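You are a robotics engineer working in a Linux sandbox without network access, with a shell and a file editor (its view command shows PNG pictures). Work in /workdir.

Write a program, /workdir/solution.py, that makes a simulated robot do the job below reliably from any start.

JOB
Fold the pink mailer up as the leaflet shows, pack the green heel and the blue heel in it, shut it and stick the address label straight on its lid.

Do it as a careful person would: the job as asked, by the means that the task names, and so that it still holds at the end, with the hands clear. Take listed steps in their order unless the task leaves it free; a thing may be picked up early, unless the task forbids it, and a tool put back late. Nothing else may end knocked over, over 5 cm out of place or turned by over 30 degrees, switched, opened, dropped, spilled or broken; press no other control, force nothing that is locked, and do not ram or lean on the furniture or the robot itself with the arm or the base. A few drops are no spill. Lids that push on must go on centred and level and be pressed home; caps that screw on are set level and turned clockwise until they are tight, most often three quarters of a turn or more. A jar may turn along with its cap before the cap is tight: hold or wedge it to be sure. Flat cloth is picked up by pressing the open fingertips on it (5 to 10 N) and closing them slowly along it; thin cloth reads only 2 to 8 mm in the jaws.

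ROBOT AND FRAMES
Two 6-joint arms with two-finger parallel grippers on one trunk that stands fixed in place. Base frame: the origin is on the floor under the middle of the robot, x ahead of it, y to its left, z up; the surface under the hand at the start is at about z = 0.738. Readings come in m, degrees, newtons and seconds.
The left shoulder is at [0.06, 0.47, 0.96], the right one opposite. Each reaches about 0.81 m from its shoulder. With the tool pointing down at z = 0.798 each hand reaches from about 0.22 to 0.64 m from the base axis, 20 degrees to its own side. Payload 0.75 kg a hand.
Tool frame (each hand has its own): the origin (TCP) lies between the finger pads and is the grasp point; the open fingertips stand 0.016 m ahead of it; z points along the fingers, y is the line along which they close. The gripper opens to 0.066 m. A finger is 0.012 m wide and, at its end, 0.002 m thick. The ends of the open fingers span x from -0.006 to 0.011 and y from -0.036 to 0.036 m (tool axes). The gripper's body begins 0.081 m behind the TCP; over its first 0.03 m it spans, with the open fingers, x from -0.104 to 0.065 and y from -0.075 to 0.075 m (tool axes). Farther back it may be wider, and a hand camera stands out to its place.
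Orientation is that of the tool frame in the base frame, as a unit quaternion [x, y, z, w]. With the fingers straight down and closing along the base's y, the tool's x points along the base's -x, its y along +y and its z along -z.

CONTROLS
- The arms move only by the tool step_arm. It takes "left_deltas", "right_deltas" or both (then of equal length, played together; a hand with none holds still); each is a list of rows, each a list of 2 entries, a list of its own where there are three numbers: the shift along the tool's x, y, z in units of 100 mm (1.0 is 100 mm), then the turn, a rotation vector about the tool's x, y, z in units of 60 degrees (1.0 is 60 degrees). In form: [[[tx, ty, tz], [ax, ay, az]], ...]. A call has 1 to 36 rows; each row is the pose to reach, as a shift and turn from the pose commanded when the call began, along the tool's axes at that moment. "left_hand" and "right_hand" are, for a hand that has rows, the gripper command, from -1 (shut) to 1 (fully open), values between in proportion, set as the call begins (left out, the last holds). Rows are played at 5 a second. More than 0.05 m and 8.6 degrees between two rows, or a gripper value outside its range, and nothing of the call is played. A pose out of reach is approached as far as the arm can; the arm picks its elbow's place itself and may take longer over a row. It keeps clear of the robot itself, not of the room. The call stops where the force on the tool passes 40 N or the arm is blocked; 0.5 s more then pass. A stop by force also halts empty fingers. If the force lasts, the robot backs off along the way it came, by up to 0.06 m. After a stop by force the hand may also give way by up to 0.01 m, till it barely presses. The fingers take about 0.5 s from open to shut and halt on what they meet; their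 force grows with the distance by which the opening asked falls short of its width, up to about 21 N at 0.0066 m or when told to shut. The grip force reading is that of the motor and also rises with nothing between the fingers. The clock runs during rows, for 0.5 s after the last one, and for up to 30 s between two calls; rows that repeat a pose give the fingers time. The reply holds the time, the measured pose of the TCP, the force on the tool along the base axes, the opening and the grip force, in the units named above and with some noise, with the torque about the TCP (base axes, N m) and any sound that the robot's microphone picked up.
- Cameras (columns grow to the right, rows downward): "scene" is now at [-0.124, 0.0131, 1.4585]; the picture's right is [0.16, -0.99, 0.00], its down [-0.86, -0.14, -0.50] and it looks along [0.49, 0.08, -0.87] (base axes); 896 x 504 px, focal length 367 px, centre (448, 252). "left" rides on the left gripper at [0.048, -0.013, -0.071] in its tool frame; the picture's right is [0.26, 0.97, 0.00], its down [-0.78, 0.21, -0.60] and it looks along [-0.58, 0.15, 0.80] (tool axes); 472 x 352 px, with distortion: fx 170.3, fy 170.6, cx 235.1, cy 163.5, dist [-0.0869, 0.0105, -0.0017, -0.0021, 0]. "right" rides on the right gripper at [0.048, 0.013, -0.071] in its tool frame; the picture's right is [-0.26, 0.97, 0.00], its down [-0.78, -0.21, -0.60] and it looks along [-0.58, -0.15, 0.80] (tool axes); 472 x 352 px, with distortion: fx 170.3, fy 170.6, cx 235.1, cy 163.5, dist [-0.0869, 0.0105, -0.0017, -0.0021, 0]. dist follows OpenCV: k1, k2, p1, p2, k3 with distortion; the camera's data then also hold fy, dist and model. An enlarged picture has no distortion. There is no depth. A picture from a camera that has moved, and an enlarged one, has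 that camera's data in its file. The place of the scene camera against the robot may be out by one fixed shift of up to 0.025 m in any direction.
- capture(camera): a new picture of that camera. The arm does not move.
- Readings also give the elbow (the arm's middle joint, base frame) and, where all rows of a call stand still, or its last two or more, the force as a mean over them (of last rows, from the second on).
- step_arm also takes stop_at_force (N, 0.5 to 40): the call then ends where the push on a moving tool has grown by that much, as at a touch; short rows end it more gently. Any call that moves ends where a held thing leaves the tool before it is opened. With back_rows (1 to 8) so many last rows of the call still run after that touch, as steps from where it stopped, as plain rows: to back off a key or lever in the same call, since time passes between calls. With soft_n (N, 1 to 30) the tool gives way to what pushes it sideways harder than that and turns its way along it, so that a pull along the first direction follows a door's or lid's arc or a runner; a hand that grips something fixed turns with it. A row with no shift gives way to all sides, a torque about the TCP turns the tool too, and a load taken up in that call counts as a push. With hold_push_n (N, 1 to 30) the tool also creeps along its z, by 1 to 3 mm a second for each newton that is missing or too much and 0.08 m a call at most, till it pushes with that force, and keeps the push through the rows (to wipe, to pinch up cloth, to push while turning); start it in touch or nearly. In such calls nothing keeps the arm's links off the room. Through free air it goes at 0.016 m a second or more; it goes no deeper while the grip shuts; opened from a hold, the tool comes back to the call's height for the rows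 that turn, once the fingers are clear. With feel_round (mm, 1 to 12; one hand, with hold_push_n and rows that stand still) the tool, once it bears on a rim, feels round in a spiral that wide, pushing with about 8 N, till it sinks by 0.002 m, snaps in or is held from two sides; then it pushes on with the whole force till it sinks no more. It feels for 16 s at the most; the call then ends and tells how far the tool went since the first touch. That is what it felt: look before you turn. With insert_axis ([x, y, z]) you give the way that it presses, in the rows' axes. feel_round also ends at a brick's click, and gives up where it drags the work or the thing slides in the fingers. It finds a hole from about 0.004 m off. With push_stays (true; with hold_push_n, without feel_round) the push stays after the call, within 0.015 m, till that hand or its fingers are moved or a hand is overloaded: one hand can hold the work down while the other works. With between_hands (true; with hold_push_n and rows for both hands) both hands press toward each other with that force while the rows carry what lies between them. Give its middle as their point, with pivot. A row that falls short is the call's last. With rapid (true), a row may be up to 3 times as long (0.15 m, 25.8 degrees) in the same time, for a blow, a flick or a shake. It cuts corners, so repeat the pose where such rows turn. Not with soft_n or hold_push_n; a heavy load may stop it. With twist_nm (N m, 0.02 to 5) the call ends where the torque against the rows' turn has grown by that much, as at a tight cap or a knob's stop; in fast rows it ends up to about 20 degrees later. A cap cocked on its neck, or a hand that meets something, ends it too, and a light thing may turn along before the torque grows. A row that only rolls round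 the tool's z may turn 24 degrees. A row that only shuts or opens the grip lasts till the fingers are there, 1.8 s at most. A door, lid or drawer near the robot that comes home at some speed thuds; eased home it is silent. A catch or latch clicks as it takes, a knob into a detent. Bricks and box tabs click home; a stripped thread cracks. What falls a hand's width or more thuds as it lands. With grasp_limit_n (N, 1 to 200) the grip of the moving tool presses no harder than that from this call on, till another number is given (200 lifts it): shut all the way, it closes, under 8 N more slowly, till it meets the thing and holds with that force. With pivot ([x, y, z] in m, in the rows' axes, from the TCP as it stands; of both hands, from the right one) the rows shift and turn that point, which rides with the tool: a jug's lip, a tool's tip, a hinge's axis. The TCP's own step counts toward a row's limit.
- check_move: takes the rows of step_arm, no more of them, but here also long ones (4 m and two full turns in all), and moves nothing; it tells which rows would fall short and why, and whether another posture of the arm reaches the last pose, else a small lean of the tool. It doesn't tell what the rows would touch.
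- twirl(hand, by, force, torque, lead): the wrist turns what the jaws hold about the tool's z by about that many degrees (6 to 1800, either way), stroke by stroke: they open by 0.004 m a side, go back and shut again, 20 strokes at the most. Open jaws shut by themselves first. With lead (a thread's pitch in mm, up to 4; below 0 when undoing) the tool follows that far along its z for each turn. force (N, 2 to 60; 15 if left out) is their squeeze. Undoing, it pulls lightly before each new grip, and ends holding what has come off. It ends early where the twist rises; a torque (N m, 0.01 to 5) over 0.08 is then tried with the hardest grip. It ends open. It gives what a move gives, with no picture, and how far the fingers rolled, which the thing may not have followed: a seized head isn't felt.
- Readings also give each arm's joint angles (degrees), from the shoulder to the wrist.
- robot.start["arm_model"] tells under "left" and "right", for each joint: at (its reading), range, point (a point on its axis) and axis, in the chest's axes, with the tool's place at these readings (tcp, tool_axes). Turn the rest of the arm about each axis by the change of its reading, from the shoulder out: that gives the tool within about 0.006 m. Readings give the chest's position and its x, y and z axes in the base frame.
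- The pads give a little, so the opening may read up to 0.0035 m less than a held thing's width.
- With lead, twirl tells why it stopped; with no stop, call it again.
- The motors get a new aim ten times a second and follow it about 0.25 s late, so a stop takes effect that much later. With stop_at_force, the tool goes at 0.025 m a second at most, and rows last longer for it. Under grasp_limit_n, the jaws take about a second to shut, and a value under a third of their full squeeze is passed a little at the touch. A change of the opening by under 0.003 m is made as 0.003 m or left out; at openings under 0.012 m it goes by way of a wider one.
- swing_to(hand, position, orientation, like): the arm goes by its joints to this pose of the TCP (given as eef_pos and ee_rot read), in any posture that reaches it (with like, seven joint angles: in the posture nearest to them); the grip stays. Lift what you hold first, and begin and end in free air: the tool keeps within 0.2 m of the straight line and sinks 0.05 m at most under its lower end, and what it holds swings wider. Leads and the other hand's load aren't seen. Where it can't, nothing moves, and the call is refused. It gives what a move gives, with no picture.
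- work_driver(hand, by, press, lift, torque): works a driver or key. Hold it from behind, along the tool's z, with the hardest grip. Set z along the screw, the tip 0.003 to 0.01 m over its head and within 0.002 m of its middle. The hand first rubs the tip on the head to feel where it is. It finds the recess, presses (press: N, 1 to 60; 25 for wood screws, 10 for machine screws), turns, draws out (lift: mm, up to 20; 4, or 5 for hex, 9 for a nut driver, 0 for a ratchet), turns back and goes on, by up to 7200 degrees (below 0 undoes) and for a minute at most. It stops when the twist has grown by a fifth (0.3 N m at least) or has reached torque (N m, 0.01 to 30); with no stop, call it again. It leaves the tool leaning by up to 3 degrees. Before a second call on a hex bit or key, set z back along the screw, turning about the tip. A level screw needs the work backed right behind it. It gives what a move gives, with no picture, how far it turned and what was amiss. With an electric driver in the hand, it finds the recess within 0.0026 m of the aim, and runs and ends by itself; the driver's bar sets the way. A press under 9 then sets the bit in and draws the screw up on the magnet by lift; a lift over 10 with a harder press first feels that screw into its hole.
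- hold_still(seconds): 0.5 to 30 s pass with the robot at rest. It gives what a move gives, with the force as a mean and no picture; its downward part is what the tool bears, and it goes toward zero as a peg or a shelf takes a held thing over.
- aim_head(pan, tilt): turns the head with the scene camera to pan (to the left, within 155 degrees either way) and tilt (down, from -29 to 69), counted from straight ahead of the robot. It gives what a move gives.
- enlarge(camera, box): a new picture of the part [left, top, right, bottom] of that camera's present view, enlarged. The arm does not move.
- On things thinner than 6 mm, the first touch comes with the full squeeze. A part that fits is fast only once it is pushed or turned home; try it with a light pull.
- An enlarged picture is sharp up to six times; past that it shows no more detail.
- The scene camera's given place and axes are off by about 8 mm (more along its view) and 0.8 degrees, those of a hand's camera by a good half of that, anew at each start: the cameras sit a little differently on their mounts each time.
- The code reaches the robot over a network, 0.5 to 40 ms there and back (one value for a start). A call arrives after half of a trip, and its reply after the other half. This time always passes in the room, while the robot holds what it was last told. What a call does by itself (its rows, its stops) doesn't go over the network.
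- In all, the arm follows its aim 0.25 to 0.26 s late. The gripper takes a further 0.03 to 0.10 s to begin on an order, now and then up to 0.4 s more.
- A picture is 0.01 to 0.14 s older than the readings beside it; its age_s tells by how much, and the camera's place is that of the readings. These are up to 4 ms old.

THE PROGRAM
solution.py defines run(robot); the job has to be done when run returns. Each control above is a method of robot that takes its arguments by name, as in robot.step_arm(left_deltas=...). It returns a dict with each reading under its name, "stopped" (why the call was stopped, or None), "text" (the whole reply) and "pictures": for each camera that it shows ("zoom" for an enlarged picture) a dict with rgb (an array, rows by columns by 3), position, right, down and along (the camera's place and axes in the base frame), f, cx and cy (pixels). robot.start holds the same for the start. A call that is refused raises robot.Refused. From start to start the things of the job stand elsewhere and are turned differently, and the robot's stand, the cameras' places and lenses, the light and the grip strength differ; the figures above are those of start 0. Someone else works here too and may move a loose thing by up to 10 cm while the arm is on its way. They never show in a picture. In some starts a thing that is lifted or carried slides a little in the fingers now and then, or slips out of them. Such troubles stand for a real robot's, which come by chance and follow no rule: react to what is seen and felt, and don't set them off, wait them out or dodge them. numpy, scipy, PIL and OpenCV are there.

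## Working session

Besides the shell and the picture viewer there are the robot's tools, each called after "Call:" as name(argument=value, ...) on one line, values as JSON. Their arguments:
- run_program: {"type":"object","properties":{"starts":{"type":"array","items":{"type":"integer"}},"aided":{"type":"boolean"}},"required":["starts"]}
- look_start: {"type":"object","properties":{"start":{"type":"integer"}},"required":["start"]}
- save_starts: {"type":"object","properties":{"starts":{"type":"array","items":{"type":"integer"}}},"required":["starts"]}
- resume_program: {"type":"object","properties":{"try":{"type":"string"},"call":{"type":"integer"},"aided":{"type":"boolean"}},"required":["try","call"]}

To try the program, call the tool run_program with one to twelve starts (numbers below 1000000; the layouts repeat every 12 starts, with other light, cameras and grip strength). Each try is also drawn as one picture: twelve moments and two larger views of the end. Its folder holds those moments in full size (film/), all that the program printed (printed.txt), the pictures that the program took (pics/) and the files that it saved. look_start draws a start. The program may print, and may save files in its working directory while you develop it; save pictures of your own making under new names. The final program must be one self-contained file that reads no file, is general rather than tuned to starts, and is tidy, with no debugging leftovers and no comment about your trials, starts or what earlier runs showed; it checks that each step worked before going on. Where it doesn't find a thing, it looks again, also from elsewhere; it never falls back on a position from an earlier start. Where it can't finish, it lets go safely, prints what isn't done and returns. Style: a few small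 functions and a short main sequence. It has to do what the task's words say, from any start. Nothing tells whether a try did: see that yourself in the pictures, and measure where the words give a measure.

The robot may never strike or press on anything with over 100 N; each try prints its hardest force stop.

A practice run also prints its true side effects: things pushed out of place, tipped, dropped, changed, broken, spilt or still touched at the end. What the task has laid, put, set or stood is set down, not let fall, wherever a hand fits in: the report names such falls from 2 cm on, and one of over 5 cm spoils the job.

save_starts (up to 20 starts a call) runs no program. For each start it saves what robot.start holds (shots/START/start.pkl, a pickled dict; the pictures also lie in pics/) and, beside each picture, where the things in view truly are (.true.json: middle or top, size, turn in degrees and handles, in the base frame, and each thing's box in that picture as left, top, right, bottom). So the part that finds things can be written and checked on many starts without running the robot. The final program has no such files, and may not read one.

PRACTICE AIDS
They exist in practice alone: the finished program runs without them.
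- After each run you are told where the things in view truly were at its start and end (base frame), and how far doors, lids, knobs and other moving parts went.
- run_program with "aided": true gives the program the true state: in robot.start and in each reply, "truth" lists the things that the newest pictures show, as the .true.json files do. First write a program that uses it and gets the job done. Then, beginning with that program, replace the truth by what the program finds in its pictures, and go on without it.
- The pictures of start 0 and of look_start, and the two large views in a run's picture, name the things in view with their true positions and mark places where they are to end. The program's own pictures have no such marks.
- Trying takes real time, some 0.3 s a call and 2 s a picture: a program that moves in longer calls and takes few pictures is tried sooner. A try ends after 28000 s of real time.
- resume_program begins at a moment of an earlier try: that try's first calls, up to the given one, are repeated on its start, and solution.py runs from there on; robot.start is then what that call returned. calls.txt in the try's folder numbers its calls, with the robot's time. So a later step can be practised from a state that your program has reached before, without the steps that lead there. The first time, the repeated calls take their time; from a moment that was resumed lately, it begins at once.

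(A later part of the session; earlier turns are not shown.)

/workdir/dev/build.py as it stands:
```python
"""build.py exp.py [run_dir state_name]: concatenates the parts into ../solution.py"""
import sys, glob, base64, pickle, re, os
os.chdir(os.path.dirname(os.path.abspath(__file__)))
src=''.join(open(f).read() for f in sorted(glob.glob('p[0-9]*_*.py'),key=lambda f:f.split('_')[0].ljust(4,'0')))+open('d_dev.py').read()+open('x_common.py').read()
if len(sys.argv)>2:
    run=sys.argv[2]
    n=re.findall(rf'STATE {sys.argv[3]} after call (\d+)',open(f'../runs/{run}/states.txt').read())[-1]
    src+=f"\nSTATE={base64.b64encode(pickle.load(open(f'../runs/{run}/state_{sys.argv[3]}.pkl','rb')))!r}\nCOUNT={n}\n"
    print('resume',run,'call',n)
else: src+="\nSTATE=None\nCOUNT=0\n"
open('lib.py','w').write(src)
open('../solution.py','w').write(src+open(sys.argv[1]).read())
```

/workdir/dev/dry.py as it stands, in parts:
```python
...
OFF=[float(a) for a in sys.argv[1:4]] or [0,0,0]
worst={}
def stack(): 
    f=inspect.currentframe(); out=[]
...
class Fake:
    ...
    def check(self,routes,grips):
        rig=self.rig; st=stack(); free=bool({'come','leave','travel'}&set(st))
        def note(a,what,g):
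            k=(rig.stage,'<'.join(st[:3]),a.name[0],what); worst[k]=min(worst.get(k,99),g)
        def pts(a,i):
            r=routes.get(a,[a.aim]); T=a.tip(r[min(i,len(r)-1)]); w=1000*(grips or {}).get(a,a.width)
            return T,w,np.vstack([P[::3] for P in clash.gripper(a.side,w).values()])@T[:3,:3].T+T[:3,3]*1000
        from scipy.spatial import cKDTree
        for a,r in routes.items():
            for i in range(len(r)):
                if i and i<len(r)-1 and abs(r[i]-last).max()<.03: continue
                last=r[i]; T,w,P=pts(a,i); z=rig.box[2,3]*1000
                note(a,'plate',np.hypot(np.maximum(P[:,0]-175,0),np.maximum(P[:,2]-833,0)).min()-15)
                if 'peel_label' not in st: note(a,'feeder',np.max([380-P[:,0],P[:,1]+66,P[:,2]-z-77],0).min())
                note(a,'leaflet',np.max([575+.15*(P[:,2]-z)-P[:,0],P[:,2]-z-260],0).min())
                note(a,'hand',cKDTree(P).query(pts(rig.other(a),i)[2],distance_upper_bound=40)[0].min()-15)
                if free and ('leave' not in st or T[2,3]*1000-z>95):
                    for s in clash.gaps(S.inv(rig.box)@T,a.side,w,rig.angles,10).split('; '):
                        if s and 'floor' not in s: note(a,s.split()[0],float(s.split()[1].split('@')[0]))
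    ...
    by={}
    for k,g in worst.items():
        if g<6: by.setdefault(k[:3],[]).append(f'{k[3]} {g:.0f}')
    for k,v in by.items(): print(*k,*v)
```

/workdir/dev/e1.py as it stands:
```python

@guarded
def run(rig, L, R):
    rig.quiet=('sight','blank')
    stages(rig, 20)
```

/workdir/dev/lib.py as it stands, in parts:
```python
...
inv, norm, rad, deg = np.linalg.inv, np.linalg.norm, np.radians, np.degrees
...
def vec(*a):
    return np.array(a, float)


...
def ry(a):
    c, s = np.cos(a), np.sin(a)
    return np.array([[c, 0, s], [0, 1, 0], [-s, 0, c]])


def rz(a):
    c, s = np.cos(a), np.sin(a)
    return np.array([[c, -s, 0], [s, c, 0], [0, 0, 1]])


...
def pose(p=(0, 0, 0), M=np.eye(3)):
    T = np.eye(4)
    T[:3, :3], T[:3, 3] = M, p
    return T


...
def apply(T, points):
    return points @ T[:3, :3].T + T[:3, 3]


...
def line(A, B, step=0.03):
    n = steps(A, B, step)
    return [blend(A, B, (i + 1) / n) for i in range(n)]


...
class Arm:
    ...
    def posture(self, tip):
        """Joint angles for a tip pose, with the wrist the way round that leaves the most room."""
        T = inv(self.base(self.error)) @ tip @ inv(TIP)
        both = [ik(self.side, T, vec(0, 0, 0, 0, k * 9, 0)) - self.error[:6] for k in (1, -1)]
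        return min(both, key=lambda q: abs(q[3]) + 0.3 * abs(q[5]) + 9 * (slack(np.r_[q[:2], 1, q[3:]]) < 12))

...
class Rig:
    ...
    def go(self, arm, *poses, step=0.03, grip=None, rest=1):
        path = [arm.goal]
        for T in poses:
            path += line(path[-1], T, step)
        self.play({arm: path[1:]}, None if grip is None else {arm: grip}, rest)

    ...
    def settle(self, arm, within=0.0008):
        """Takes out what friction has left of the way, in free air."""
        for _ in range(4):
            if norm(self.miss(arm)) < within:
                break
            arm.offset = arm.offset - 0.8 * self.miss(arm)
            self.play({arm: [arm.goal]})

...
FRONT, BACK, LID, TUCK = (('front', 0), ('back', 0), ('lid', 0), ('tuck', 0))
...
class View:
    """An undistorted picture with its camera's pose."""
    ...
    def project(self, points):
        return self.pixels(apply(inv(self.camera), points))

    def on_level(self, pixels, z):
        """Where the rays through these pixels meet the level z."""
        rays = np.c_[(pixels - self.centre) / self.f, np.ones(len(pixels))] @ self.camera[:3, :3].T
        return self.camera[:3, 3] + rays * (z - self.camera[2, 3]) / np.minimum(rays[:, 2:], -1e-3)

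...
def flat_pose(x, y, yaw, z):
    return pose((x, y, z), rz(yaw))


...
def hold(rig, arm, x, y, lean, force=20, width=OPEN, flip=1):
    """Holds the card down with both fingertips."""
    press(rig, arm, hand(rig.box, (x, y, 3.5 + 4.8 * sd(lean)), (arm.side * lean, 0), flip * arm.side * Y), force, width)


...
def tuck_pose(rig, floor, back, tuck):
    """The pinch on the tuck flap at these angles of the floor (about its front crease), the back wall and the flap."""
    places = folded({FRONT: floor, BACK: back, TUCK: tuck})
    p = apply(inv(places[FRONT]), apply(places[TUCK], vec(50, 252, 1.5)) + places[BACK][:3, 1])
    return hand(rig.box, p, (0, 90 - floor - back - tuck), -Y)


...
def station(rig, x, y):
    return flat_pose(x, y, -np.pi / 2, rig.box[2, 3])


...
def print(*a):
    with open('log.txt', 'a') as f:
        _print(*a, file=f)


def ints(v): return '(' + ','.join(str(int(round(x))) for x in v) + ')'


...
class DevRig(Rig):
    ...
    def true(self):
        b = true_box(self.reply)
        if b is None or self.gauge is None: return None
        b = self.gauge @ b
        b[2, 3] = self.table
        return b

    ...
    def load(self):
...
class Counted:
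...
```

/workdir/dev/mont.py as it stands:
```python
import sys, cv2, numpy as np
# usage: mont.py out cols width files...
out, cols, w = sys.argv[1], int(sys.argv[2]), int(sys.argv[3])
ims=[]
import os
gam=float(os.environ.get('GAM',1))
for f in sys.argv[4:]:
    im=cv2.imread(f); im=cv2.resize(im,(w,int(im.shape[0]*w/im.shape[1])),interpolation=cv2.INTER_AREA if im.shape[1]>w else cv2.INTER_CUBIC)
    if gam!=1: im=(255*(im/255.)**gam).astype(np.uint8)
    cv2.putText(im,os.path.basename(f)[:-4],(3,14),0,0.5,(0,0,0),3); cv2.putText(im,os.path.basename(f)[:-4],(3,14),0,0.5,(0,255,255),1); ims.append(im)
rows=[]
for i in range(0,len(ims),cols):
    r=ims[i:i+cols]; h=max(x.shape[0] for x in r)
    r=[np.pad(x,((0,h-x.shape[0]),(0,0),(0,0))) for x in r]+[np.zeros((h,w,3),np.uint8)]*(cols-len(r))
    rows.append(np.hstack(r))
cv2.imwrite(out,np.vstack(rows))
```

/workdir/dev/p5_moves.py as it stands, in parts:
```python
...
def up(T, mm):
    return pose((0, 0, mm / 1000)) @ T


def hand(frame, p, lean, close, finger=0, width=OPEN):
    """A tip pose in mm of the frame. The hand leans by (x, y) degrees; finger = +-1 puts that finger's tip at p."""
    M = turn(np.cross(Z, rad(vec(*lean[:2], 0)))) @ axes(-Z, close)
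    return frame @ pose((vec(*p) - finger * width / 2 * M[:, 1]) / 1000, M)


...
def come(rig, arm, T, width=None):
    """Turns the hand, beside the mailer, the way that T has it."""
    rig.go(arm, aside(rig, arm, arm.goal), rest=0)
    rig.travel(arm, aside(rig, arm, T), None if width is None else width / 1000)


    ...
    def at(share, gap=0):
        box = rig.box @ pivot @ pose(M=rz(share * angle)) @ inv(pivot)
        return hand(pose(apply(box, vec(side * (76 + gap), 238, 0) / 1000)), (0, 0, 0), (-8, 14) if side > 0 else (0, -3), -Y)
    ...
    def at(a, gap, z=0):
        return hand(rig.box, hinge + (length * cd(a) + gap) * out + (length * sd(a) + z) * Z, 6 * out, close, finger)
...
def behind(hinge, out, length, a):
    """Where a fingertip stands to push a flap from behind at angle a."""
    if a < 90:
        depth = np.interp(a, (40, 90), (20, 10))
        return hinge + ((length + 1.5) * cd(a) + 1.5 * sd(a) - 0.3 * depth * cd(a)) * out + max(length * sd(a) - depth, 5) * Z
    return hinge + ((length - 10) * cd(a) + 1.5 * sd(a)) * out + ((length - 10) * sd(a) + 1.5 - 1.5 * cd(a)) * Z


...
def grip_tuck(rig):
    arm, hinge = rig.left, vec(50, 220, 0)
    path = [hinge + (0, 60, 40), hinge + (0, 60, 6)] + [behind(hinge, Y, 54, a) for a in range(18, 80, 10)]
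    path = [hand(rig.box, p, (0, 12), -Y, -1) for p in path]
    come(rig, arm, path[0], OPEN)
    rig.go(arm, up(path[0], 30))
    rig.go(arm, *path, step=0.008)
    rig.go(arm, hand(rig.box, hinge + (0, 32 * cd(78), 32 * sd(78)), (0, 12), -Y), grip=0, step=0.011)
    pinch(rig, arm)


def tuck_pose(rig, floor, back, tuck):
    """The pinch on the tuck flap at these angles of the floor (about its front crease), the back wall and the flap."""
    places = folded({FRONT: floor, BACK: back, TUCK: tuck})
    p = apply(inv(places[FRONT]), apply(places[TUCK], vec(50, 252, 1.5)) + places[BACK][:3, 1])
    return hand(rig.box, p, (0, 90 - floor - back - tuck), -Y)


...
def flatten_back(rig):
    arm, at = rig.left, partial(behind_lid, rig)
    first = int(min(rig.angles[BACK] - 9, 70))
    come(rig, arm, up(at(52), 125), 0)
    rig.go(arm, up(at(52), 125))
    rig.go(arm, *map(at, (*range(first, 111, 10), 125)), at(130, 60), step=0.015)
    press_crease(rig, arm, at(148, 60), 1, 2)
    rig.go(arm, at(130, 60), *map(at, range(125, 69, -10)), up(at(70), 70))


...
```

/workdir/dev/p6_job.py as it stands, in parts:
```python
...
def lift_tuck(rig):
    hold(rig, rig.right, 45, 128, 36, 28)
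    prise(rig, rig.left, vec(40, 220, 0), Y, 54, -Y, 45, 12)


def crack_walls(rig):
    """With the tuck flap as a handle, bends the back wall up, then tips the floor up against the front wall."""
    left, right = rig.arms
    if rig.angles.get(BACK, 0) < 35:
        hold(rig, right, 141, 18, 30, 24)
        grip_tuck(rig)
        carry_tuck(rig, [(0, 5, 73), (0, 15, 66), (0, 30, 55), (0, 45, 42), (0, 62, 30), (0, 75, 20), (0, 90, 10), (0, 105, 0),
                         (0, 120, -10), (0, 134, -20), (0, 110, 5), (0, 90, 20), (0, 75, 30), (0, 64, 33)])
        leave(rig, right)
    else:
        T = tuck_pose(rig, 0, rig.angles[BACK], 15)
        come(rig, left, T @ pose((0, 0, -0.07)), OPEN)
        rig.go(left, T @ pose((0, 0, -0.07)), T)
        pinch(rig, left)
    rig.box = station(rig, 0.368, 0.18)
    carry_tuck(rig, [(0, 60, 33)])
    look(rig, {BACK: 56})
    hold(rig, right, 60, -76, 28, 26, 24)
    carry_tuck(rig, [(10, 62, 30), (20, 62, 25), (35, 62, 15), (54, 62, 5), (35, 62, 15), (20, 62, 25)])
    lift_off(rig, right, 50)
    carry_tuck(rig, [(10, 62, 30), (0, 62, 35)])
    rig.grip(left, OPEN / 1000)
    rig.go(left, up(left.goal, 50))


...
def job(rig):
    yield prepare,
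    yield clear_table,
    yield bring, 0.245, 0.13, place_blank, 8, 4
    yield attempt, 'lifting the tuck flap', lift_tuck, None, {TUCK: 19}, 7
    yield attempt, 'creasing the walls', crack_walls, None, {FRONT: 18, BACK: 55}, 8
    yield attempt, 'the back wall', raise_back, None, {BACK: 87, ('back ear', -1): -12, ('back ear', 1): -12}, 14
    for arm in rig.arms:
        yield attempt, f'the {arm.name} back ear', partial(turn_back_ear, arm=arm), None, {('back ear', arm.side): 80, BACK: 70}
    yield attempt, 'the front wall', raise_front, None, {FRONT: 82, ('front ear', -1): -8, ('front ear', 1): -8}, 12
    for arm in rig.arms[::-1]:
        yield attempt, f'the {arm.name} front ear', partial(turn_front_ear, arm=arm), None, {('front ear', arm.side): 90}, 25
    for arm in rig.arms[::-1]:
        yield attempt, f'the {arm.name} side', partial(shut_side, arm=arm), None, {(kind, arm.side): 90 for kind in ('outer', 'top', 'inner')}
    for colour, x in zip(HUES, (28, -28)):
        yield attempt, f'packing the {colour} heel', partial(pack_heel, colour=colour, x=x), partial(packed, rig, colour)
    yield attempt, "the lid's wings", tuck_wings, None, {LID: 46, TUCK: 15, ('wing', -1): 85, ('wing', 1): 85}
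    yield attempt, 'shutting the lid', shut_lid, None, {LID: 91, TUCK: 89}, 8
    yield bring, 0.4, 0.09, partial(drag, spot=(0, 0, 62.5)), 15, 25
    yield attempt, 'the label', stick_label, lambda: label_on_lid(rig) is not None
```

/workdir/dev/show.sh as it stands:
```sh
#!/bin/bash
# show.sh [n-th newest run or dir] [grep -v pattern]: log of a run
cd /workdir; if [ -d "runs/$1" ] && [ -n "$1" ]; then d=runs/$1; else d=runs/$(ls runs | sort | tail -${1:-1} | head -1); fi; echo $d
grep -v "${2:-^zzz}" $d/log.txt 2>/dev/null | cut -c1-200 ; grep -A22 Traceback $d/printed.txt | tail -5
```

```bash
cd /workdir/dev; cat old/e11.py | cut -c1-200; cut -c1-190 ../runs/032*/log.txt | head -24; cut -c1-190 ../runs/031*/log.txt | head -12; grep -A8 "^def tuck_pose" old/p5_moves.py
```

```text
@guarded
def run(rig, L, R):
    n = vec(0, 1, 0); e = 83
    sp = lambda p, w=0.066, e=e, f=-1: at(rig, p, -n * cd(e) - vec(0, 0, sd(e)), -n, f, w)
    x = -25
    P = vec(x, 274, 0); c = vec(0, 220, 1.5)
    tell = lambda t: rig.say(f'{t} on {onpanel(rig, L, -1, ("tuck", 0))[1:]}', L)
    for force in (8, 12):
        rig.shot(f'start', at=(0, 200, 30), w=80); retrue(rig)
        rig.go(L, sp(P + 4 * n + (0, 0, 5))); rig.settle(L)
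        L.push = vec(0, 0, -3); rig.go(L, sp(P + 4 * n), step=0.002)
        L.push = vec(0, 0, -2) - Bv(rig, *n) * force; rig.go(L, sp(P + 2 * n)); tell('push')
        rig.grip(L, 0, force=force); tell('grip')
        for a in (8, 12, 15, 18, 22, 30, 50):
            M = rx(rad(a)); L.push = -Bv(rig, *(M @ n)) * force
            rig.go(L, sp(c + M @ (P - c) + 2 * n), step=0.004, rest=0); tell(f'arc{a}')
            if L.squeeze < 1: break
        L.push = np.zeros(3); rig.grip(L, 0.066)
        rig.go(L, sp((x, 279, 60), e=75), sp((x, 279, 6), e=75))
        if true_angles(rig).get(('tuck', 0), 20) > 10: break
    else: return
    e = 75
    rig.shot('free', L, at=(0, 200, 30), w=45); retrue(rig)
    rig.save('b')
    def behind(a, d=10):
        if a < 90: return sp(c + (x, 56 * cd(a) + 1.5 * sd(a), 54 * sd(a) - d), e=e)
        return sp(c + (x, (54 - d) * cd(a) + 1.5 * sd(a), (54 - d) * sd(a) - 1.5 * cd(a)), e=e)
    for top in (70, 100, 130, 155, 170, 180, 180):
        rig.go(L, *[behind(a) for a in np.linspace(17, top, 14)], rest=2); a = true_angles(rig).get(('tuck', 0)); F = L.force
        rig.go(L, *[behind(a) for a in np.linspace(top, 17, 14)], rest=2); print(top, a, F, 'rest', true_angles(rig).get(('tuck', 0)))
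    rig.shot('free', L, at=(0, 200, 30), w=45)
    rig.save('c')
heel | l (-180,189,4) m(-1,-1,-1) F(0,2,7) w44.4 g32.0 |  | off 0.2 -0.1 0.0
0.25 0 left hand would fall short: row 2 (row 2: the arm would meet the robot's body; short by 0.011 m and 0.0 degree
0.25 -12 left hand would fall short: row 2 (row 2: the arm would meet the robot's body; short by 0.021 m and 0.0 degree
0.26 0 every row is in reach
0.26 -12 left hand would fall short: row 2 (row 2: the arm would meet the robot's body; short by 0.009 m and 0.0 degree
0.27 0 left hand would fall short: row 2 (row 2: the arm would meet the other arm; short by 0.092 m and 0.0 degrees; 
0.27 -12 left hand would fall short: row 2 (row 2: the arm would meet the other arm; short by 0.104 m and 0.0 degrees; 
0.28 0 left hand would fall short: row 2 (row 2: the arm would meet the other arm; short by 0.098 m and 0.0 degrees; 
0.28 -12 left hand would fall short: row 2 (row 2: the arm would meet the other arm; short by 0.11 m and 0.0 degrees; a
0.29 0 left hand would fall short: row 2 (row 2: the arm would meet the other arm; short by 0.1 m and 0.0 degrees; an
0.29 -12 left hand would fall short: row 2 (row 2: the arm would meet the other arm; short by 0.112 m and 0.0 degrees; 
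look |  | off -0.7 0.2 0.0
edge | l (38,245,6) m(-2,2,2) F(1,15,1) w60.0 g9.0 | r (47,128,6) m(1,0,0) F(-2,-11,24) w66.0 g0.0 | T3 | off 0.7 -0.7 0.5
arc6 | l (38,246,8) m(-2,4,-1) F(5,23,-4) w57.0 g7.5 | T6 | off 0.7 -0.7 0.5
arc12 | l (39,246,20) m(-1,5,6) F(0,16,-2) w52.2 g7.5 | T19 | off 0.7 -0.7 0.5
arc18 | l (38,246,27) m(-2,6,6) F(5,20,0) w46.7 g5.6 | T26 | off 0.7 -0.7 0.5
arc24 | l (38,245,34) m(-2,7,9) F(6,21,2) w40.0 g5.1 | T36 | off 0.7 -0.7 0.5
arc30 | l (39,243,43) m(-1,8,12) F(-1,12,5) w29.2 g5.5 | T48 | off 0.7 -0.7 0.5
50.92153360284133
look | T19 | off 0.7 -0.3 0.5
look | T19 | off -2.0 0.1 0.1
pinch | l (46,229,37) m(-4,3,6) F(0,6,15) w2.8 g32.1 | T75 | off -0.2 -1.5 0.4
carry5 | l (47,227,45) m(-3,0,-2) F(-7,-8,0) w2.1 g32.2 | B1 L2 T75 | off -0.2 -1.0 0.1
carry15 | l (48,223,71) m(-2,1,-5) F(2,4,-3) w1.8 g32.2 | B8 L6 T66 | off -0.1 -1.0 0.1 t1
look |  | off -0.3 0.0 0.0
edge | l (34,247,4) m(-6,3,0) F(1,21,0) w43.9 g9.4 | r (44,122,6) m(-1,-6,0) F(1,-4,31) w65.8 g0.7 | T2 | off 0.3 -7.0 1.1
arc8 | l (35,249,14) m(-5,6,2) F(-4,14,-2) w37.7 g8.4 | T12 | off 0.4 -7.5 1.1
arc14 | l (35,249,24) m(-5,7,7) F(-5,12,-1) w30.1 g6.8 | T23 | off 0.4 -7.5 1.1
arc22 | l (37,247,40) m(-3,8,16) F(0,21,6) w11.5 g5.0 | T43 | off 0.4 -7.5 1.1
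arc50 | l (48,212,44) m(8,-12,-1) F(6,9,-1) w0.0 g24.9 | T19 | off 0.4 -7.5 1.1
False
look | T19 | off 0.4 -7.5 1.1
look | T19 | off -3.2 3.6 -0.3
pinch | l (51,228,34) m(1,1,3) F(2,2,2) w0.0 g24.3 | T19 | off -0.2 0.0 -0.0
carry5 | l (50,228,48) m(0,1,1) F(-1,-1,-1) w0.0 g24.5 | T19 | off -0.2 0.0 -0.0
carry15 | l (51,222,77) m(1,0,1) F(-1,-1,-3) w0.0 g24.9 | T19 | off -0.2 0.0 -0.0
```

```bash
cd /workdir/dev; cat > t3.py <<'EOF'
from lib import *
from builtins import print
class Fake:
    Refused=KeyError; start=pickle.load(open('/workdir/shots/3/start.pkl','rb'))
    def attach(s,r): pass
rig=DevRig(Counted(Fake())); rig.load(); L,R=rig.arms
for a in rig.arms: a.error*=0
EOF
python3 - <<'EOF'
from t3 import *
for y in (.09,.13):
  rig.box=station(rig,.245,y)
  for lean in (0,-15,15):
    print(y,lean,[ints(deg(L.posture(tuck_pose(rig,*s)@pose(M=ry(rad(lean))))[[3,4,5]])%360) for s in [(0,62,30),(0,90,10),(0,105,0),(0,120,-10),(0,134,-20)]])
EOF
```

```text
0.09 0 ['(358,83,144)', '(351,74,158)', '(345,70,168)', '(338,67,179)', '(153,296,9)']
0.09 -15 ['(350,108,145)', '(345,95,159)', '(162,269,348)', '(159,273,358)', '(156,276,6)']
0.09 15 ['(9,63,137)', '(358,54,152)', '(349,49,164)', '(338,46,179)', '(327,44,194)']
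0.13 0 ['(358,78,142)', '(351,70,156)', '(345,66,167)', '(338,63,179)', '(332,61,191)']
0.13 -15 ['(350,97,145)', '(345,89,159)', '(162,274,348)', '(158,277,359)', '(156,280,8)']
0.13 15 ['(10,60,133)', '(359,51,148)', '(349,47,162)', '(337,43,179)', '(326,41,196)']
```

```bash
cd /workdir/dev; python3 - <<'EOF'
s=open('p5_moves.py').read()
s=s.replace("    return hand(rig.box, p, (0, 90 - floor - back - tuck), -Y)","    return hand(rig.box, p, (0, 90 - floor - back - tuck), rz(rad(-0.7 * max(back - 105, 0))) @ -Y)")
s=s.replace('''    come(rig, arm, up(at(52), 125), 0)
    rig.go(arm, up(at(52), 125))
''','''    come(rig, arm, up(at(first), 125), 0)
    rig.go(arm, up(at(first), 125))
''')
s=s.replace("hinge + (0, 60, 6)] + [behind(hinge, Y, 54, a) for a in range(18, 80, 10)]","hinge + (0, 60, 3.5), hinge + (0, 49, 3.5)] + [behind(hinge, Y, 54, a) for a in range(18, 80, 10)]")
s=s.replace('''    rig.go(arm, up(path[0], 30))
    rig.go(arm, *path, step=0.008)
''','''    rig.go(arm, up(path[0], 30))
    rig.go(arm, *path[:2], step=0.008)
    rig.settle(arm, 0.0015)
    rig.go(arm, *path[2:], step=0.008)
''')
open('p5_moves.py','w').write(s)
s=open('p6_job.py').read()
s=s.replace("{TUCK: 19}, 7","{TUCK: 17}, 7")
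open('p6_job.py','w').write(s)
EOF
python3 build.py e1.py 081_start0 3; J=1 python3 dry.py
```

```text
resume 081_start0 call 138
# lifting the tuck flap l q3>28 |q4|<4 q5 55..94 q6 -147..134 q2<65
# lifting the tuck flap r q3>68 |q4|<47 q5 34..82 q6 102..123 q2<55
# creasing the walls l q3>24 |q4|<30 q5 60..94 q6 107..171 q2<66
# creasing the walls r q3>64 |q4|<57 q5 19..47 q6 98..146 q2<55
# the back wall l q3>31 |q4|<12 q5 69..99 q6 106..128 q2<48
# the back wall r q3>72 |q4|<26 q5 40..59 q6 130..137 q2<49
# the left back ear l q3>96 |q4|<154 q5 27..78 q6 -17..106 q2<32
# the left back ear r q3>72 |q4|<17 q5 44..59 q6 133..137 q2<49
the right back ear: the right hand cannot reach [0.5 0.1 0.8] [  45.   67.   25.   20.   58. -137.]
# the right back ear l q3>125 |q4|<51 q5 28..55 q6 55..85 q2<23
# the right back ear r q3>27 |q4|<24 q5 56..73 q6 -145..136 q2<64
# the front wall l q3>125 |q4|<38 q5 28..55 q6 69..85 q2<23
# the front wall r q3>32 |q4|<24 q5 34..55 q6 -145..-14 q2<66
# the right front ear l q3>125 |q4|<38 q5 28..55 q6 69..85 q2<23
# the right front ear r q3>22 |q4|<26 q5 28..78 q6 -55..-25 q2<66
# the left front ear l q3>125 |q4|<75 q5 20..55 q6 39..114 q2<23
# the left front ear r q3>72 |q4|<17 q5 44..59 q6 -36..137 q2<49
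# the right side l q3>124 |q4|<40 q5 20..50 q6 87..128 q2<20
# the right side r q3>22 |q4|<37 q5 31..86 q6 -153..131 q2<66
# the left side l q3>107 |q4|<39 q5 27..56 q6 -171..98 q2<31
# the left side r q3>43 |q4|<5 q5 65..85 q6 -124..-83 q2<60
# packing the green heel l q3>94 |q4|<11 q5 30..79 q6 -116..108 q2<37
# packing the blue heel l q3>97 |q4|<11 q5 30..79 q6 -152..108 q2<35
# the lid's wings l q3>104 |q4|<114 q5 19..79 q6 -84..171 q2<24
# the lid's wings r q3>41 |q4|<89 q5 45..72 q6 -124..149 q2<51
# shutting the lid l q3>78 |q4|<76 q5 63..82 q6 84..147 q2<47
# shutting the lid r q3>50 |q4|<33 q5 40..67 q6 125..157 q2<52
# placing the mailer l q3>75 |q4|<36 q5 53..82 q6 -149..84 q2<40
# placing the mailer r q3>99 |q4|<22 q5 52..58 q6 127..129 q2<11
# the label l q3>94 |q4|<54 q5 28..60 q6 -149..-80 q2<35
# the label r q3>99 |q4|<63 q5 -57..82 q6 -116..126 q2<43
s 802.2
3 lift_tuck r feeder -18
3 prise<lift_tuck l hand -14
3 prise<lift_tuck r feeder -19 hand -14
3 leave l hand 1
3 leave r feeder -19
4 crack_walls r plate 2
4 leave<crack_walls r plate 2
5 hold_side<raise_back r feeder 3
5 flatten_back<raise_back l leaflet -12
5 leave r feeder 3
6 hold_side<turn_back_ear r feeder 3
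6 leave r feeder 3
8 flatten_front<raise_front r plate -13
10 hold_side<turn_front_ear r feeder 3
10 leave r feeder 3
11 start_side<shut_side r feeder -3
11 fold_side<shut_side r hand -7
11 seat_side<shut_side r hand 1
12 start_side<shut_side l hand 2
12 fold_side<shut_side l hand -13
12 seat_side<shut_side l hand 5
15 both<tuck_wings r plate 4
15 leave<tuck_wings r plate -10
15 leave<tuck_wings l plate -13
18 leave<stick_label r plate 6
```

```bash
cd /workdir/dev; python3 - <<'EOF'
from lib import *
from builtins import print
tiles=[]
for s in range(12):
    st=pickle.load(open(f'../shots/{s}/start.pkl','rb')); v=View(st['pictures']['scene'])
    im=np.ascontiguousarray(v.rgb[...,::-1].astype(np.uint8)); k=2; im=cv2.resize(im,None,fx=k,fy=k)
    for x,c in ((.55,(0,0,255)),(.6,(0,255,0)),(.65,(255,0,0))):
        p=v.project(np.array([(x,-.1,.74),(x,.4,.74)]))*k; cv2.line(im,tuple(np.int32(p[0])),tuple(np.int32(p[1])),c,1)
    p=v.project(np.array([(.5,.18,.74),(.65,.18,.74)]))*k; cv2.line(im,tuple(np.int32(p[0])),tuple(np.int32(p[1])),(0,255,255),1)
    u=np.int32(v.project(vec(.6,.15,.74))*k); im=np.pad(im,((300,0),(0,0),(0,0))); tiles.append(im[u[1]+300-230:u[1]+300+50,u[0]-230:u[0]+230])
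cv2.imwrite('../pics/m.png',np.vstack([np.hstack(tiles[i:i+4]) for i in (0,4,8)]))
EOF
```

```text
(no output)
```

View /workdir/pics/m.png

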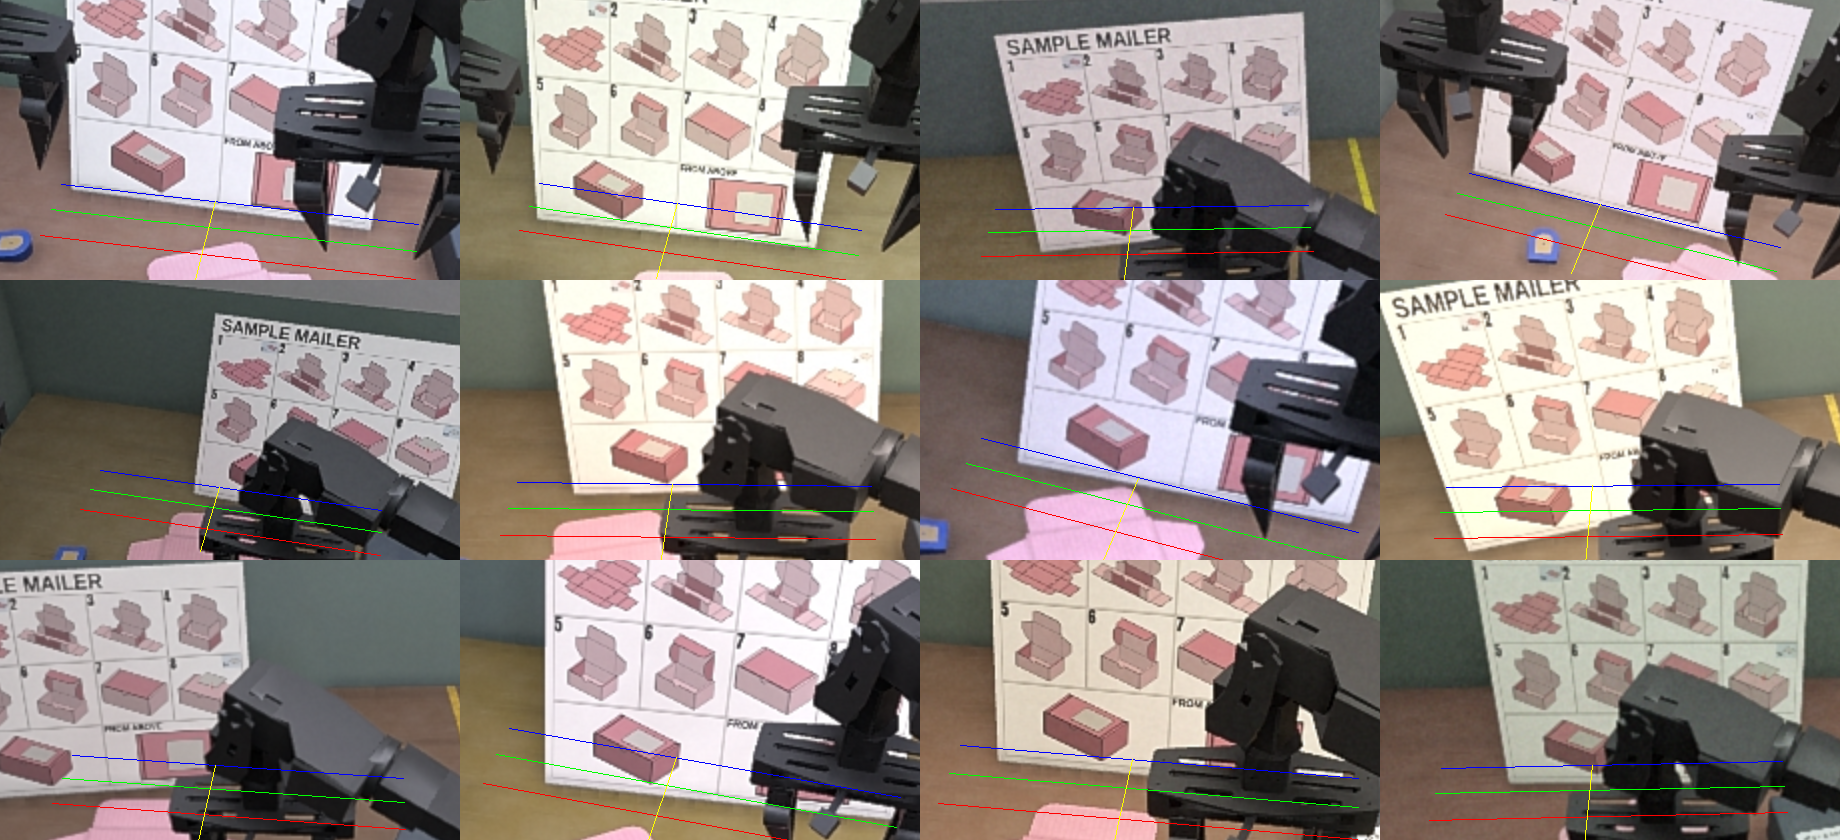

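```bash
cd /workdir/dev; python3 - <<'EOF'
from lib import *
from builtins import print
import json,glob
def pix(s,*P):
    v=View(pickle.load(open(f'../shots/{s}/start.pkl','rb'))['pictures']['scene']); u=np.int32(v.project(vec(.6,.15,.74))*2)
    return v,(np.array(P)-(460*(s%4),280*(s//4))+u-230)/2
v,p=pix(1,(537,218),(816,249)); A=v.on_level(p,.74); print(A*1000,norm(A[0]-A[1]))
v,p=pix(0,(72,190),(370,229)); A=v.on_level(p,.738); print(A*1000,norm(A[0]-A[1]))
v,p=pix(2,(1040,250),(1150,243)); print(v.on_level(p,.744)*1000)
v,p=pix(2,(995,35),(1302,13))
for z in (.95,1,1.05): A=v.on_level(p,z); print(A*1000,norm(A[0]-A[1]))
out=[]
for s in range(12):
  for f in sorted(glob.glob(f'../shots/{s}/pics/*.true.json')):
    d=json.load(open(f)); d=d if isinstance(d,list) else d.get('things',d)
    x=[x for x in d if x['name']=='address label']
    if x: out.append((*x[0]['centre'][:2],x[0]['yaw'])); break
print(out)
EOF
```

```text
[[579.1 382.3 740. ]
 [600.4 -37.1 740. ]] 0.4199389356973203
[[643.8 383.1 738. ]
 [633.6 -35.8 738. ]] 0.4190740543622681
[[558.  312.2 744. ]
 [568.8 147.4 744. ]]
[[791.  360.9 950. ]
 [841.6 -89.2 950. ]] 0.4529397872739587
[[ 703.4  325.8 1000. ]
 [ 749.1  -80.8 1000. ]] 0.40912669119406336
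[[ 615.9  290.7 1050. ]
 [ 656.7  -72.4 1050. ]] 0.3653135951141679
[(0.539, -0.195, -77.0), (0.425, -0.22, -77.0), (0.418, -0.128, -87.0), (0.428, -0.192, -121.0), (0.427, -0.138, -90.0), (0.445, -0.222, -82.0), (0.458, -0.162, -107.0), (0.353, -0.206, -87.0), (0.41, -0.137, -108.0), (0.488, -0.182, -100.0), (0.493, -0.153, -60.0), (0.438, -0.143, -79.0)]
```

```bash
cd /workdir/dev; python3 - <<'EOF'
s=open('dry.py').read()
s=s.replace("np.max([380-P[:,0],P[:,1]+66,P[:,2]-z-77],0).min())","min(np.max([*(abs(S.apply(F,P/1000)[:,:2]*1000-(0,48))-60).T,P[:,2]-z-77],0).min() for F in FEED))")
s=s.replace("575+.15*","560+.68*")
s=s.replace("worst={}","""worst={}
FEED=[S.inv(S.flat_pose(x,y,S.rad(a),0)) for x,y,a in [(0.539, -0.195, -77.0), (0.425, -0.22, -77.0), (0.418, -0.128, -87.0), (0.428, -0.192, -121.0), (0.427, -0.138, -90.0), (0.353, -0.206, -87.0), (0.41, -0.137, -108.0), (0.493, -0.153, -60.0), (0.438, -0.143, -79.0)]]""")
s=s.replace("worst[k]=min(worst.get(k,99),g)","worst[k]=min(worst.get(k,(99,'')),(g,S.ints(S.apply(S.inv(rig.box),T[:3,3])*1000)))")
s=s.replace("for k,g in worst.items():","for k,(g,at) in worst.items():").replace("f'{k[3]} {g:.0f}'","f'{k[3]} {g:.0f}{at}'")
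open('dry.py','w').write(s)
s=open('p6_job.py').read()
s=s.replace("hold(rig, rig.right, 45, 128, 36, 28)","hold(rig, rig.right, 26, 126, 36, 28)").replace("vec(40, 220, 0), Y, 54","vec(16, 220, 0), Y, 54").replace("station(rig, 0.368, 0.18)","station(rig, 0.364, 0.17)")
open('p6_job.py','w').write(s)
EOF
python3 build.py e1.py 081_start0 3; python3 dry.py
```

```text
resume 081_start0 call 138
s 822.4
3 lift_tuck r feeder 5(26,126,6)
3 prise<lift_tuck l hand -15(16,243,3)
3 prise<lift_tuck r feeder 5(26,126,6) hand -15(26,126,6)
3 leave l hand 5(16,247,49)
3 leave r feeder 5(32,126,24)
4 crack_walls r plate 2(141,18,6)
4 leave<crack_walls r plate 2(141,18,6)
5 hold_side<raise_back r feeder 6(168,0,5)
5 leave r feeder 6(168,0,5)
6 hold_side<turn_back_ear r feeder 6(168,0,5)
6 leave r feeder 6(168,0,5)
7 fold_back_ear<turn_back_ear r feeder -9(129,49,18)
8 flatten_front<raise_front r plate -15(20,-100,29)
10 hold_side<turn_front_ear r feeder 6(168,0,5)
10 leave r feeder 6(168,0,5)
11 start_side<shut_side r feeder -3(197,-6,-20)
11 fold_side<shut_side r hand -7(85,-15,15)
11 seat_side<shut_side r hand 1(85,-15,26)
12 start_side<shut_side l hand 2(-40,-6,127)
12 fold_side<shut_side l hand -13(-85,-15,15)
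12 seat_side<shut_side l hand 5(-85,-15,38)
15 both<tuck_wings r plate 4(73,-17,79)
15 leave<tuck_wings r plate -10(89,-49,103)
15 leave<tuck_wings l plate -13(-79,-51,103)
18 leave<stick_label r plate 6(85,-70,109)
```

Call:
resume_program(try="081_start0", call=138, aided=true)

```text
start 0: the program ran to its end; ended at 543 s after 195 calls; force stops 0; side effects: none; picture: runs/082_start0/film.png
truly, at the start (base frame, m): pink mailer middle [0.304, 0.075, 0.739], turned -66.0 degrees; green heel middle [0.401, 0.393, 0.747], turned 170.0 degrees; pink mailer inside top [0.308, 0.076, 0.741], turned -66.0 degrees; blue heel middle [0.52, 0.429, 0.747], turned -83.0 degrees; address label middle [0.539, -0.195, 0.813], turned -77.0 degrees; pink mailer right front ear middle [0.272, -0.058, 0.739], turned to -0.0 degrees (shut 90.0, open 0.0); pink mailer left lid wing middle [0.418, 0.233, 0.739], turned to 0.0 degrees (shut 90.0, open 0.0); pink mailer left back ear middle [0.336, 0.208, 0.739], turned to 0.0 degrees (shut 90.0, open 0.0); pink mailer right outer wall middle [0.352, -0.034, 0.739], turned to -0.0 degrees (shut 90.0, open 0.0); pink mailer front wall middle [0.227, 0.041, 0.739], turned to 0.0 degrees (shut 90.0, open 0.0); pink mailer right wall top middle [0.366, -0.065, 0.739], turned to 0.0 degrees (shut 90.0, open 0.0); pink mailer right inner wall middle [0.38, -0.096, 0.739], turned to 0.0 degrees (shut 90.0, open 0.0); pink mailer left inner wall middle [0.229, 0.245, 0.739], turned to 0.0 degrees (shut 90.0, open 0.0); pink mailer left wall top middle [0.243, 0.214, 0.739], turned to 0.0 degrees (shut 90.0, open 0.0); pink mailer left outer wall middle [0.256, 0.184, 0.739], turned to -0.0 degrees (shut 90.0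, open 0.0); pink mailer right back ear middle [0.424, 0.009, 0.739], turned to 0.0 degrees (shut 90.0, open 0.0)
truly, at the end (base frame, m): pink mailer middle [0.405, 0.183, 0.739], turned -90.0 degrees; green heel middle [0.364, 0.5, 0.747], turned -179.0 degrees; pink mailer inside top [0.409, 0.183, 0.741], turned -90.0 degrees; blue heel middle [0.52, 0.429, 0.747], turned -83.0 degrees; address label middle [0.539, -0.195, 0.813], turned -77.0 degrees; pink mailer right lid wing middle [0.5, 0.084, 0.846], turned to 0.1 degrees (shut 90.0, open 0.0); pink mailer left lid wing middle [0.498, 0.283, 0.846], turned to 0.1 degrees (shut 90.0, open 0.0); pink mailer left inner wall middle [0.403, 0.369, 0.739], turned to 0.2 degrees (shut 90.0, open 0.0); pink mailer left wall top middle [0.404, 0.336, 0.739], turned to -0.2 degrees (shut 90.0, open 0.0); pink mailer left back ear middle [0.447, 0.272, 0.775], turned to 81.0 degrees (shut 90.0, open 0.0); pink mailer right back ear middle [0.473, 0.075, 0.765], turned to -8.6 degrees (shut 90.0, open 0.0); pink mailer left outer wall middle [0.404, 0.302, 0.739], turned to 0.0 degrees (shut 90.0, open 0.0); pink mailer right inner wall middle [0.406, -0.003, 0.739], turned to 0.2 degrees (shut 90.0, open 0.0); pink mailer right wall top middle [0.405, 0.03, 0.739], turned to -0.2 degrees (shut 90.0, open 0.0); pink mailer left front ear middle [0.323, 0.291, 0.751], turned to 1.2 degrees (shut 90.0, open 0.0); pink mailer right outer wall middle [0.405, 0.064, 0.739], turned to 0.0 degrees (shut 90.0, open 0.0)
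truly, parts that move: pink mailer right front ear turns from 90 (shut) to 0 (open) degrees: -0 at the start, -0 to 0.4 on the way, 0.4 at the end; pink mailer left lid wing turns from 90 (shut) to 0 (open) degrees: 0 at the start, 0 to 0.1 on the way, 0.1 at the end; pink mailer left back ear turns from 90 (shut) to 0 (open) degrees: 0 at the start, -24.9 to 158.1 on the way, 81 at the end; pink mailer right outer wall turns from 90 (shut) to 0 (open) degrees: -0 at the start, -5.3 to 2.4 on the way, 0 at the end; pink mailer front wall turns from 90 (shut) to 0 (open) degrees: 0 at the start, 0 to 23.2 on the way, 22.9 at the end; pink mailer right wall top turns from 90 (shut) to 0 (open) degrees: 0 at the start, -0.4 to 4.3 on the way, -0.2 at the end; pink mailer right inner wall turns from 90 (shut) to 0 (open) degrees: 0 at the start, 0 to 0.5 on the way, 0.2 at the end; pink mailer left inner wall turns from 90 (shut) to 0 (open) degrees: 0 at the start, 0 to 0.3 on the way, 0.2 at the end
```

```bash
cd /workdir; dev/show.sh
```

```text
runs/082_start0
  landed | l (19,249,7) m(3,4,4) F(2,3,1) w65.9 g0.1 |  | off -0.9 0.8 0.1
  edge | l (16,252,14) m(0,9,11) F(3,23,0) w39.1 g10.9 | r (26,125,6) m(0,-1,0) F(-2,-10,28) w66.1 g0.4 | T13 | off 0.5 -1.9 1.6
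  arc6 | l (15,252,21) m(-1,9,12) F(6,25,1) w34.2 g8.5 | T20 | off 0.7 -2.0 1.6
  arc12 | l (15,253,31) m(-1,11,16) F(-1,17,5) w22.7 g7.4 | T33 | off 0.7 -2.0 1.6
  arc18 | l (30,227,32) m(14,-13,12) F(2,2,0) w0.0 g2.9 | T14 | off 0.5 -1.2 1.7
 look s1 0s cover 0.65 moved -0.2 -1.2 1.7 err -0.3 -0.1 0.1 T14
== 3 lifting the tuck flap ok, call 168, t 269
   ~ box moved -0.6 -4.1 1.2 call 185 l(44,208,49)
  pinch | l (51,225,33) m(1,-2,1) F(-8,-13,2) w2.3 g20.9 | L3 T71 | off -0.9 -2.7 0.8
  carry | l (50,120,181) m(0,-3,-2) F(-8,-7,-2) w2.1 g21.3 | B62 L4 T29 ro-4 rt4 | off -1.1 -2.8 0.7
   ~ box moved -0.1 10.6 -1.0 call 190 r(200,18,149)
   ~ box moved -38.1 127.1 -2.2 call 191 l(50,136,179)
  carry | l (50,136,179) m(0,0,1) F(-6,-10,-3) w2.1 g21.7 | B63 L4 T25 | off -2.4 14.2 0.1
 look s2 0s cover 0.79 moved -3.0 15.0 0.0 err -0.6 0.8 -0.1 B67 T17/25
   ~ box moved -1.2 -4.4 0.1 call 204 l(51,59,235)
  carry | l (51,59,235) m(1,-2,0) F(-6,-5,-3) w2.1 g20.6 | F23 B58 T22 ro2 | off -2.3 -2.7 -0.1 t23
   ~ box moved -1.0 14.3 -0.1 call 205 r(61,-77,52)
   ~ box moved 0.3 18.5 -0.4 call 206 l(52,129,186)
  carry | l (52,129,186) m(2,1,5) F(-6,-7,2) w2.1 g21.2 | F23 B71 L3 T23 | off -2.8 30.1 -0.6
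 look s3 0s cover 0.73 moved -2.5 29.0 -1.2 err -0.1 0.0 0.0 F24 B61 T25/4
== 4 creasing the walls ok, call 211, t 350
  pressed24 | l (1,4,25) m(1,-8,-4) F(2,4,0) w0.0 g16.6 | F23 B41 | off 0.3 -1.2 0.4
 look s4 0s cover 0.71 moved -1.0 0.5 0.0 err -0.4 1.3 -0.3 B56/42 T4/69 lbe-3 rbe-5/0
  pressed44 | l (0,10,29) m(0,-3,0) F(2,11,8) w0.0 g16.9 | F23 B147 lbe-25 rbe-25 | off -0.2 -3.0 0.8
 look s5 0s cover 0.79 moved -1.0 -2.5 0.5 err -0.5 -0.2 -0.1 B87 lbe-6 rbe-6
== 5 the back wall ok, call 258, t 432
  ear35 | l (-123,10,16) m(-2,1,0) F(0,6,-5) w56.5 g1.2 | lbe30 rbe-9 | off -0.7 -0.3 0.1
  ear95 | l (-84,-12,19) m(-2,-1,0) F(0,4,-4) w56.1 g0.1 | F23 lbe93 rbe-9 | off -0.7 -0.2 0.1
  ear140 | l (-52,-1,22) m(-1,-1,-1) F(-2,-4,3) w55.9 g0.0 | F23 B75 lbe132 rbe-9 | off -0.6 -0.1 0.1
  ear175 | l (-39,20,23) m(0,-2,0) F(-3,-4,3) w55.9 g0.1 | F23 B69 lbe158 rbe-9 | off -0.6 -0.1 0.1
 look s6 0s cover 0.73 moved -1.5 1.5 -0.3 err -0.0 1.0 -0.3 B72 lbe84
== 6 the left back ear ok, call 280, t 467
the right back ear: the right hand cannot reach [0.6 0.1 0.8] [  41.   67.   25.   22.   57. -141.]
 look s7 0s cover 0.73 moved -2.0 1.0 -0.0 err 0.0 1.3 -0.1 B72 rbe-2/-9
the right back ear: the right hand cannot reach [0.6 0.  0.8] [  40.   67.   24.   22.   61. -142.]
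 look s8 0s cover 0.73 moved -2.5 -1.0 0.2 err -0.1 0.2 -0.2 B70 rbe-0/-9
the right back ear: the right hand cannot reach [0.6 0.  0.8] [  41.   67.   24.   22.   60. -142.]
 look s9 0s cover 0.73 moved -1.0 1.0 -0.0 err 0.0 1.3 -0.1 B72 rbe-3/-9
FAILED the right back ear
  failed s10 | l (-200,-4,142) m(-1,-1,-8) F(1,1,-4) w65.9 g0.0 | r (201,61,156) m(0,2,6) F(-6,8,0) w0.0 g14.8 | lbe81 rbe-9 | off 0.0 -0.0 0.0
```

```bash
cd /workdir; for r in 035 041 050 055 062; do grep -oh " T[0-9-]*" runs/$r*/log.txt | tr -d '\n'; echo; done; python3 dev/mont.py pics/m.png 3 600 runs/082_start0/s00[1-6]*.png
```

```text
 T6 T22 T19 T19 T19
 T35 T6 T16 T17 T17

 T17 T17 T17 T16 T84 T123 T65 T65 T65 T65 T73 T93 T103 T65
 T16 T16 T16 T16 T16 T16 T16 T25 T28 T42 T42 T18 T17 T17 T17
```

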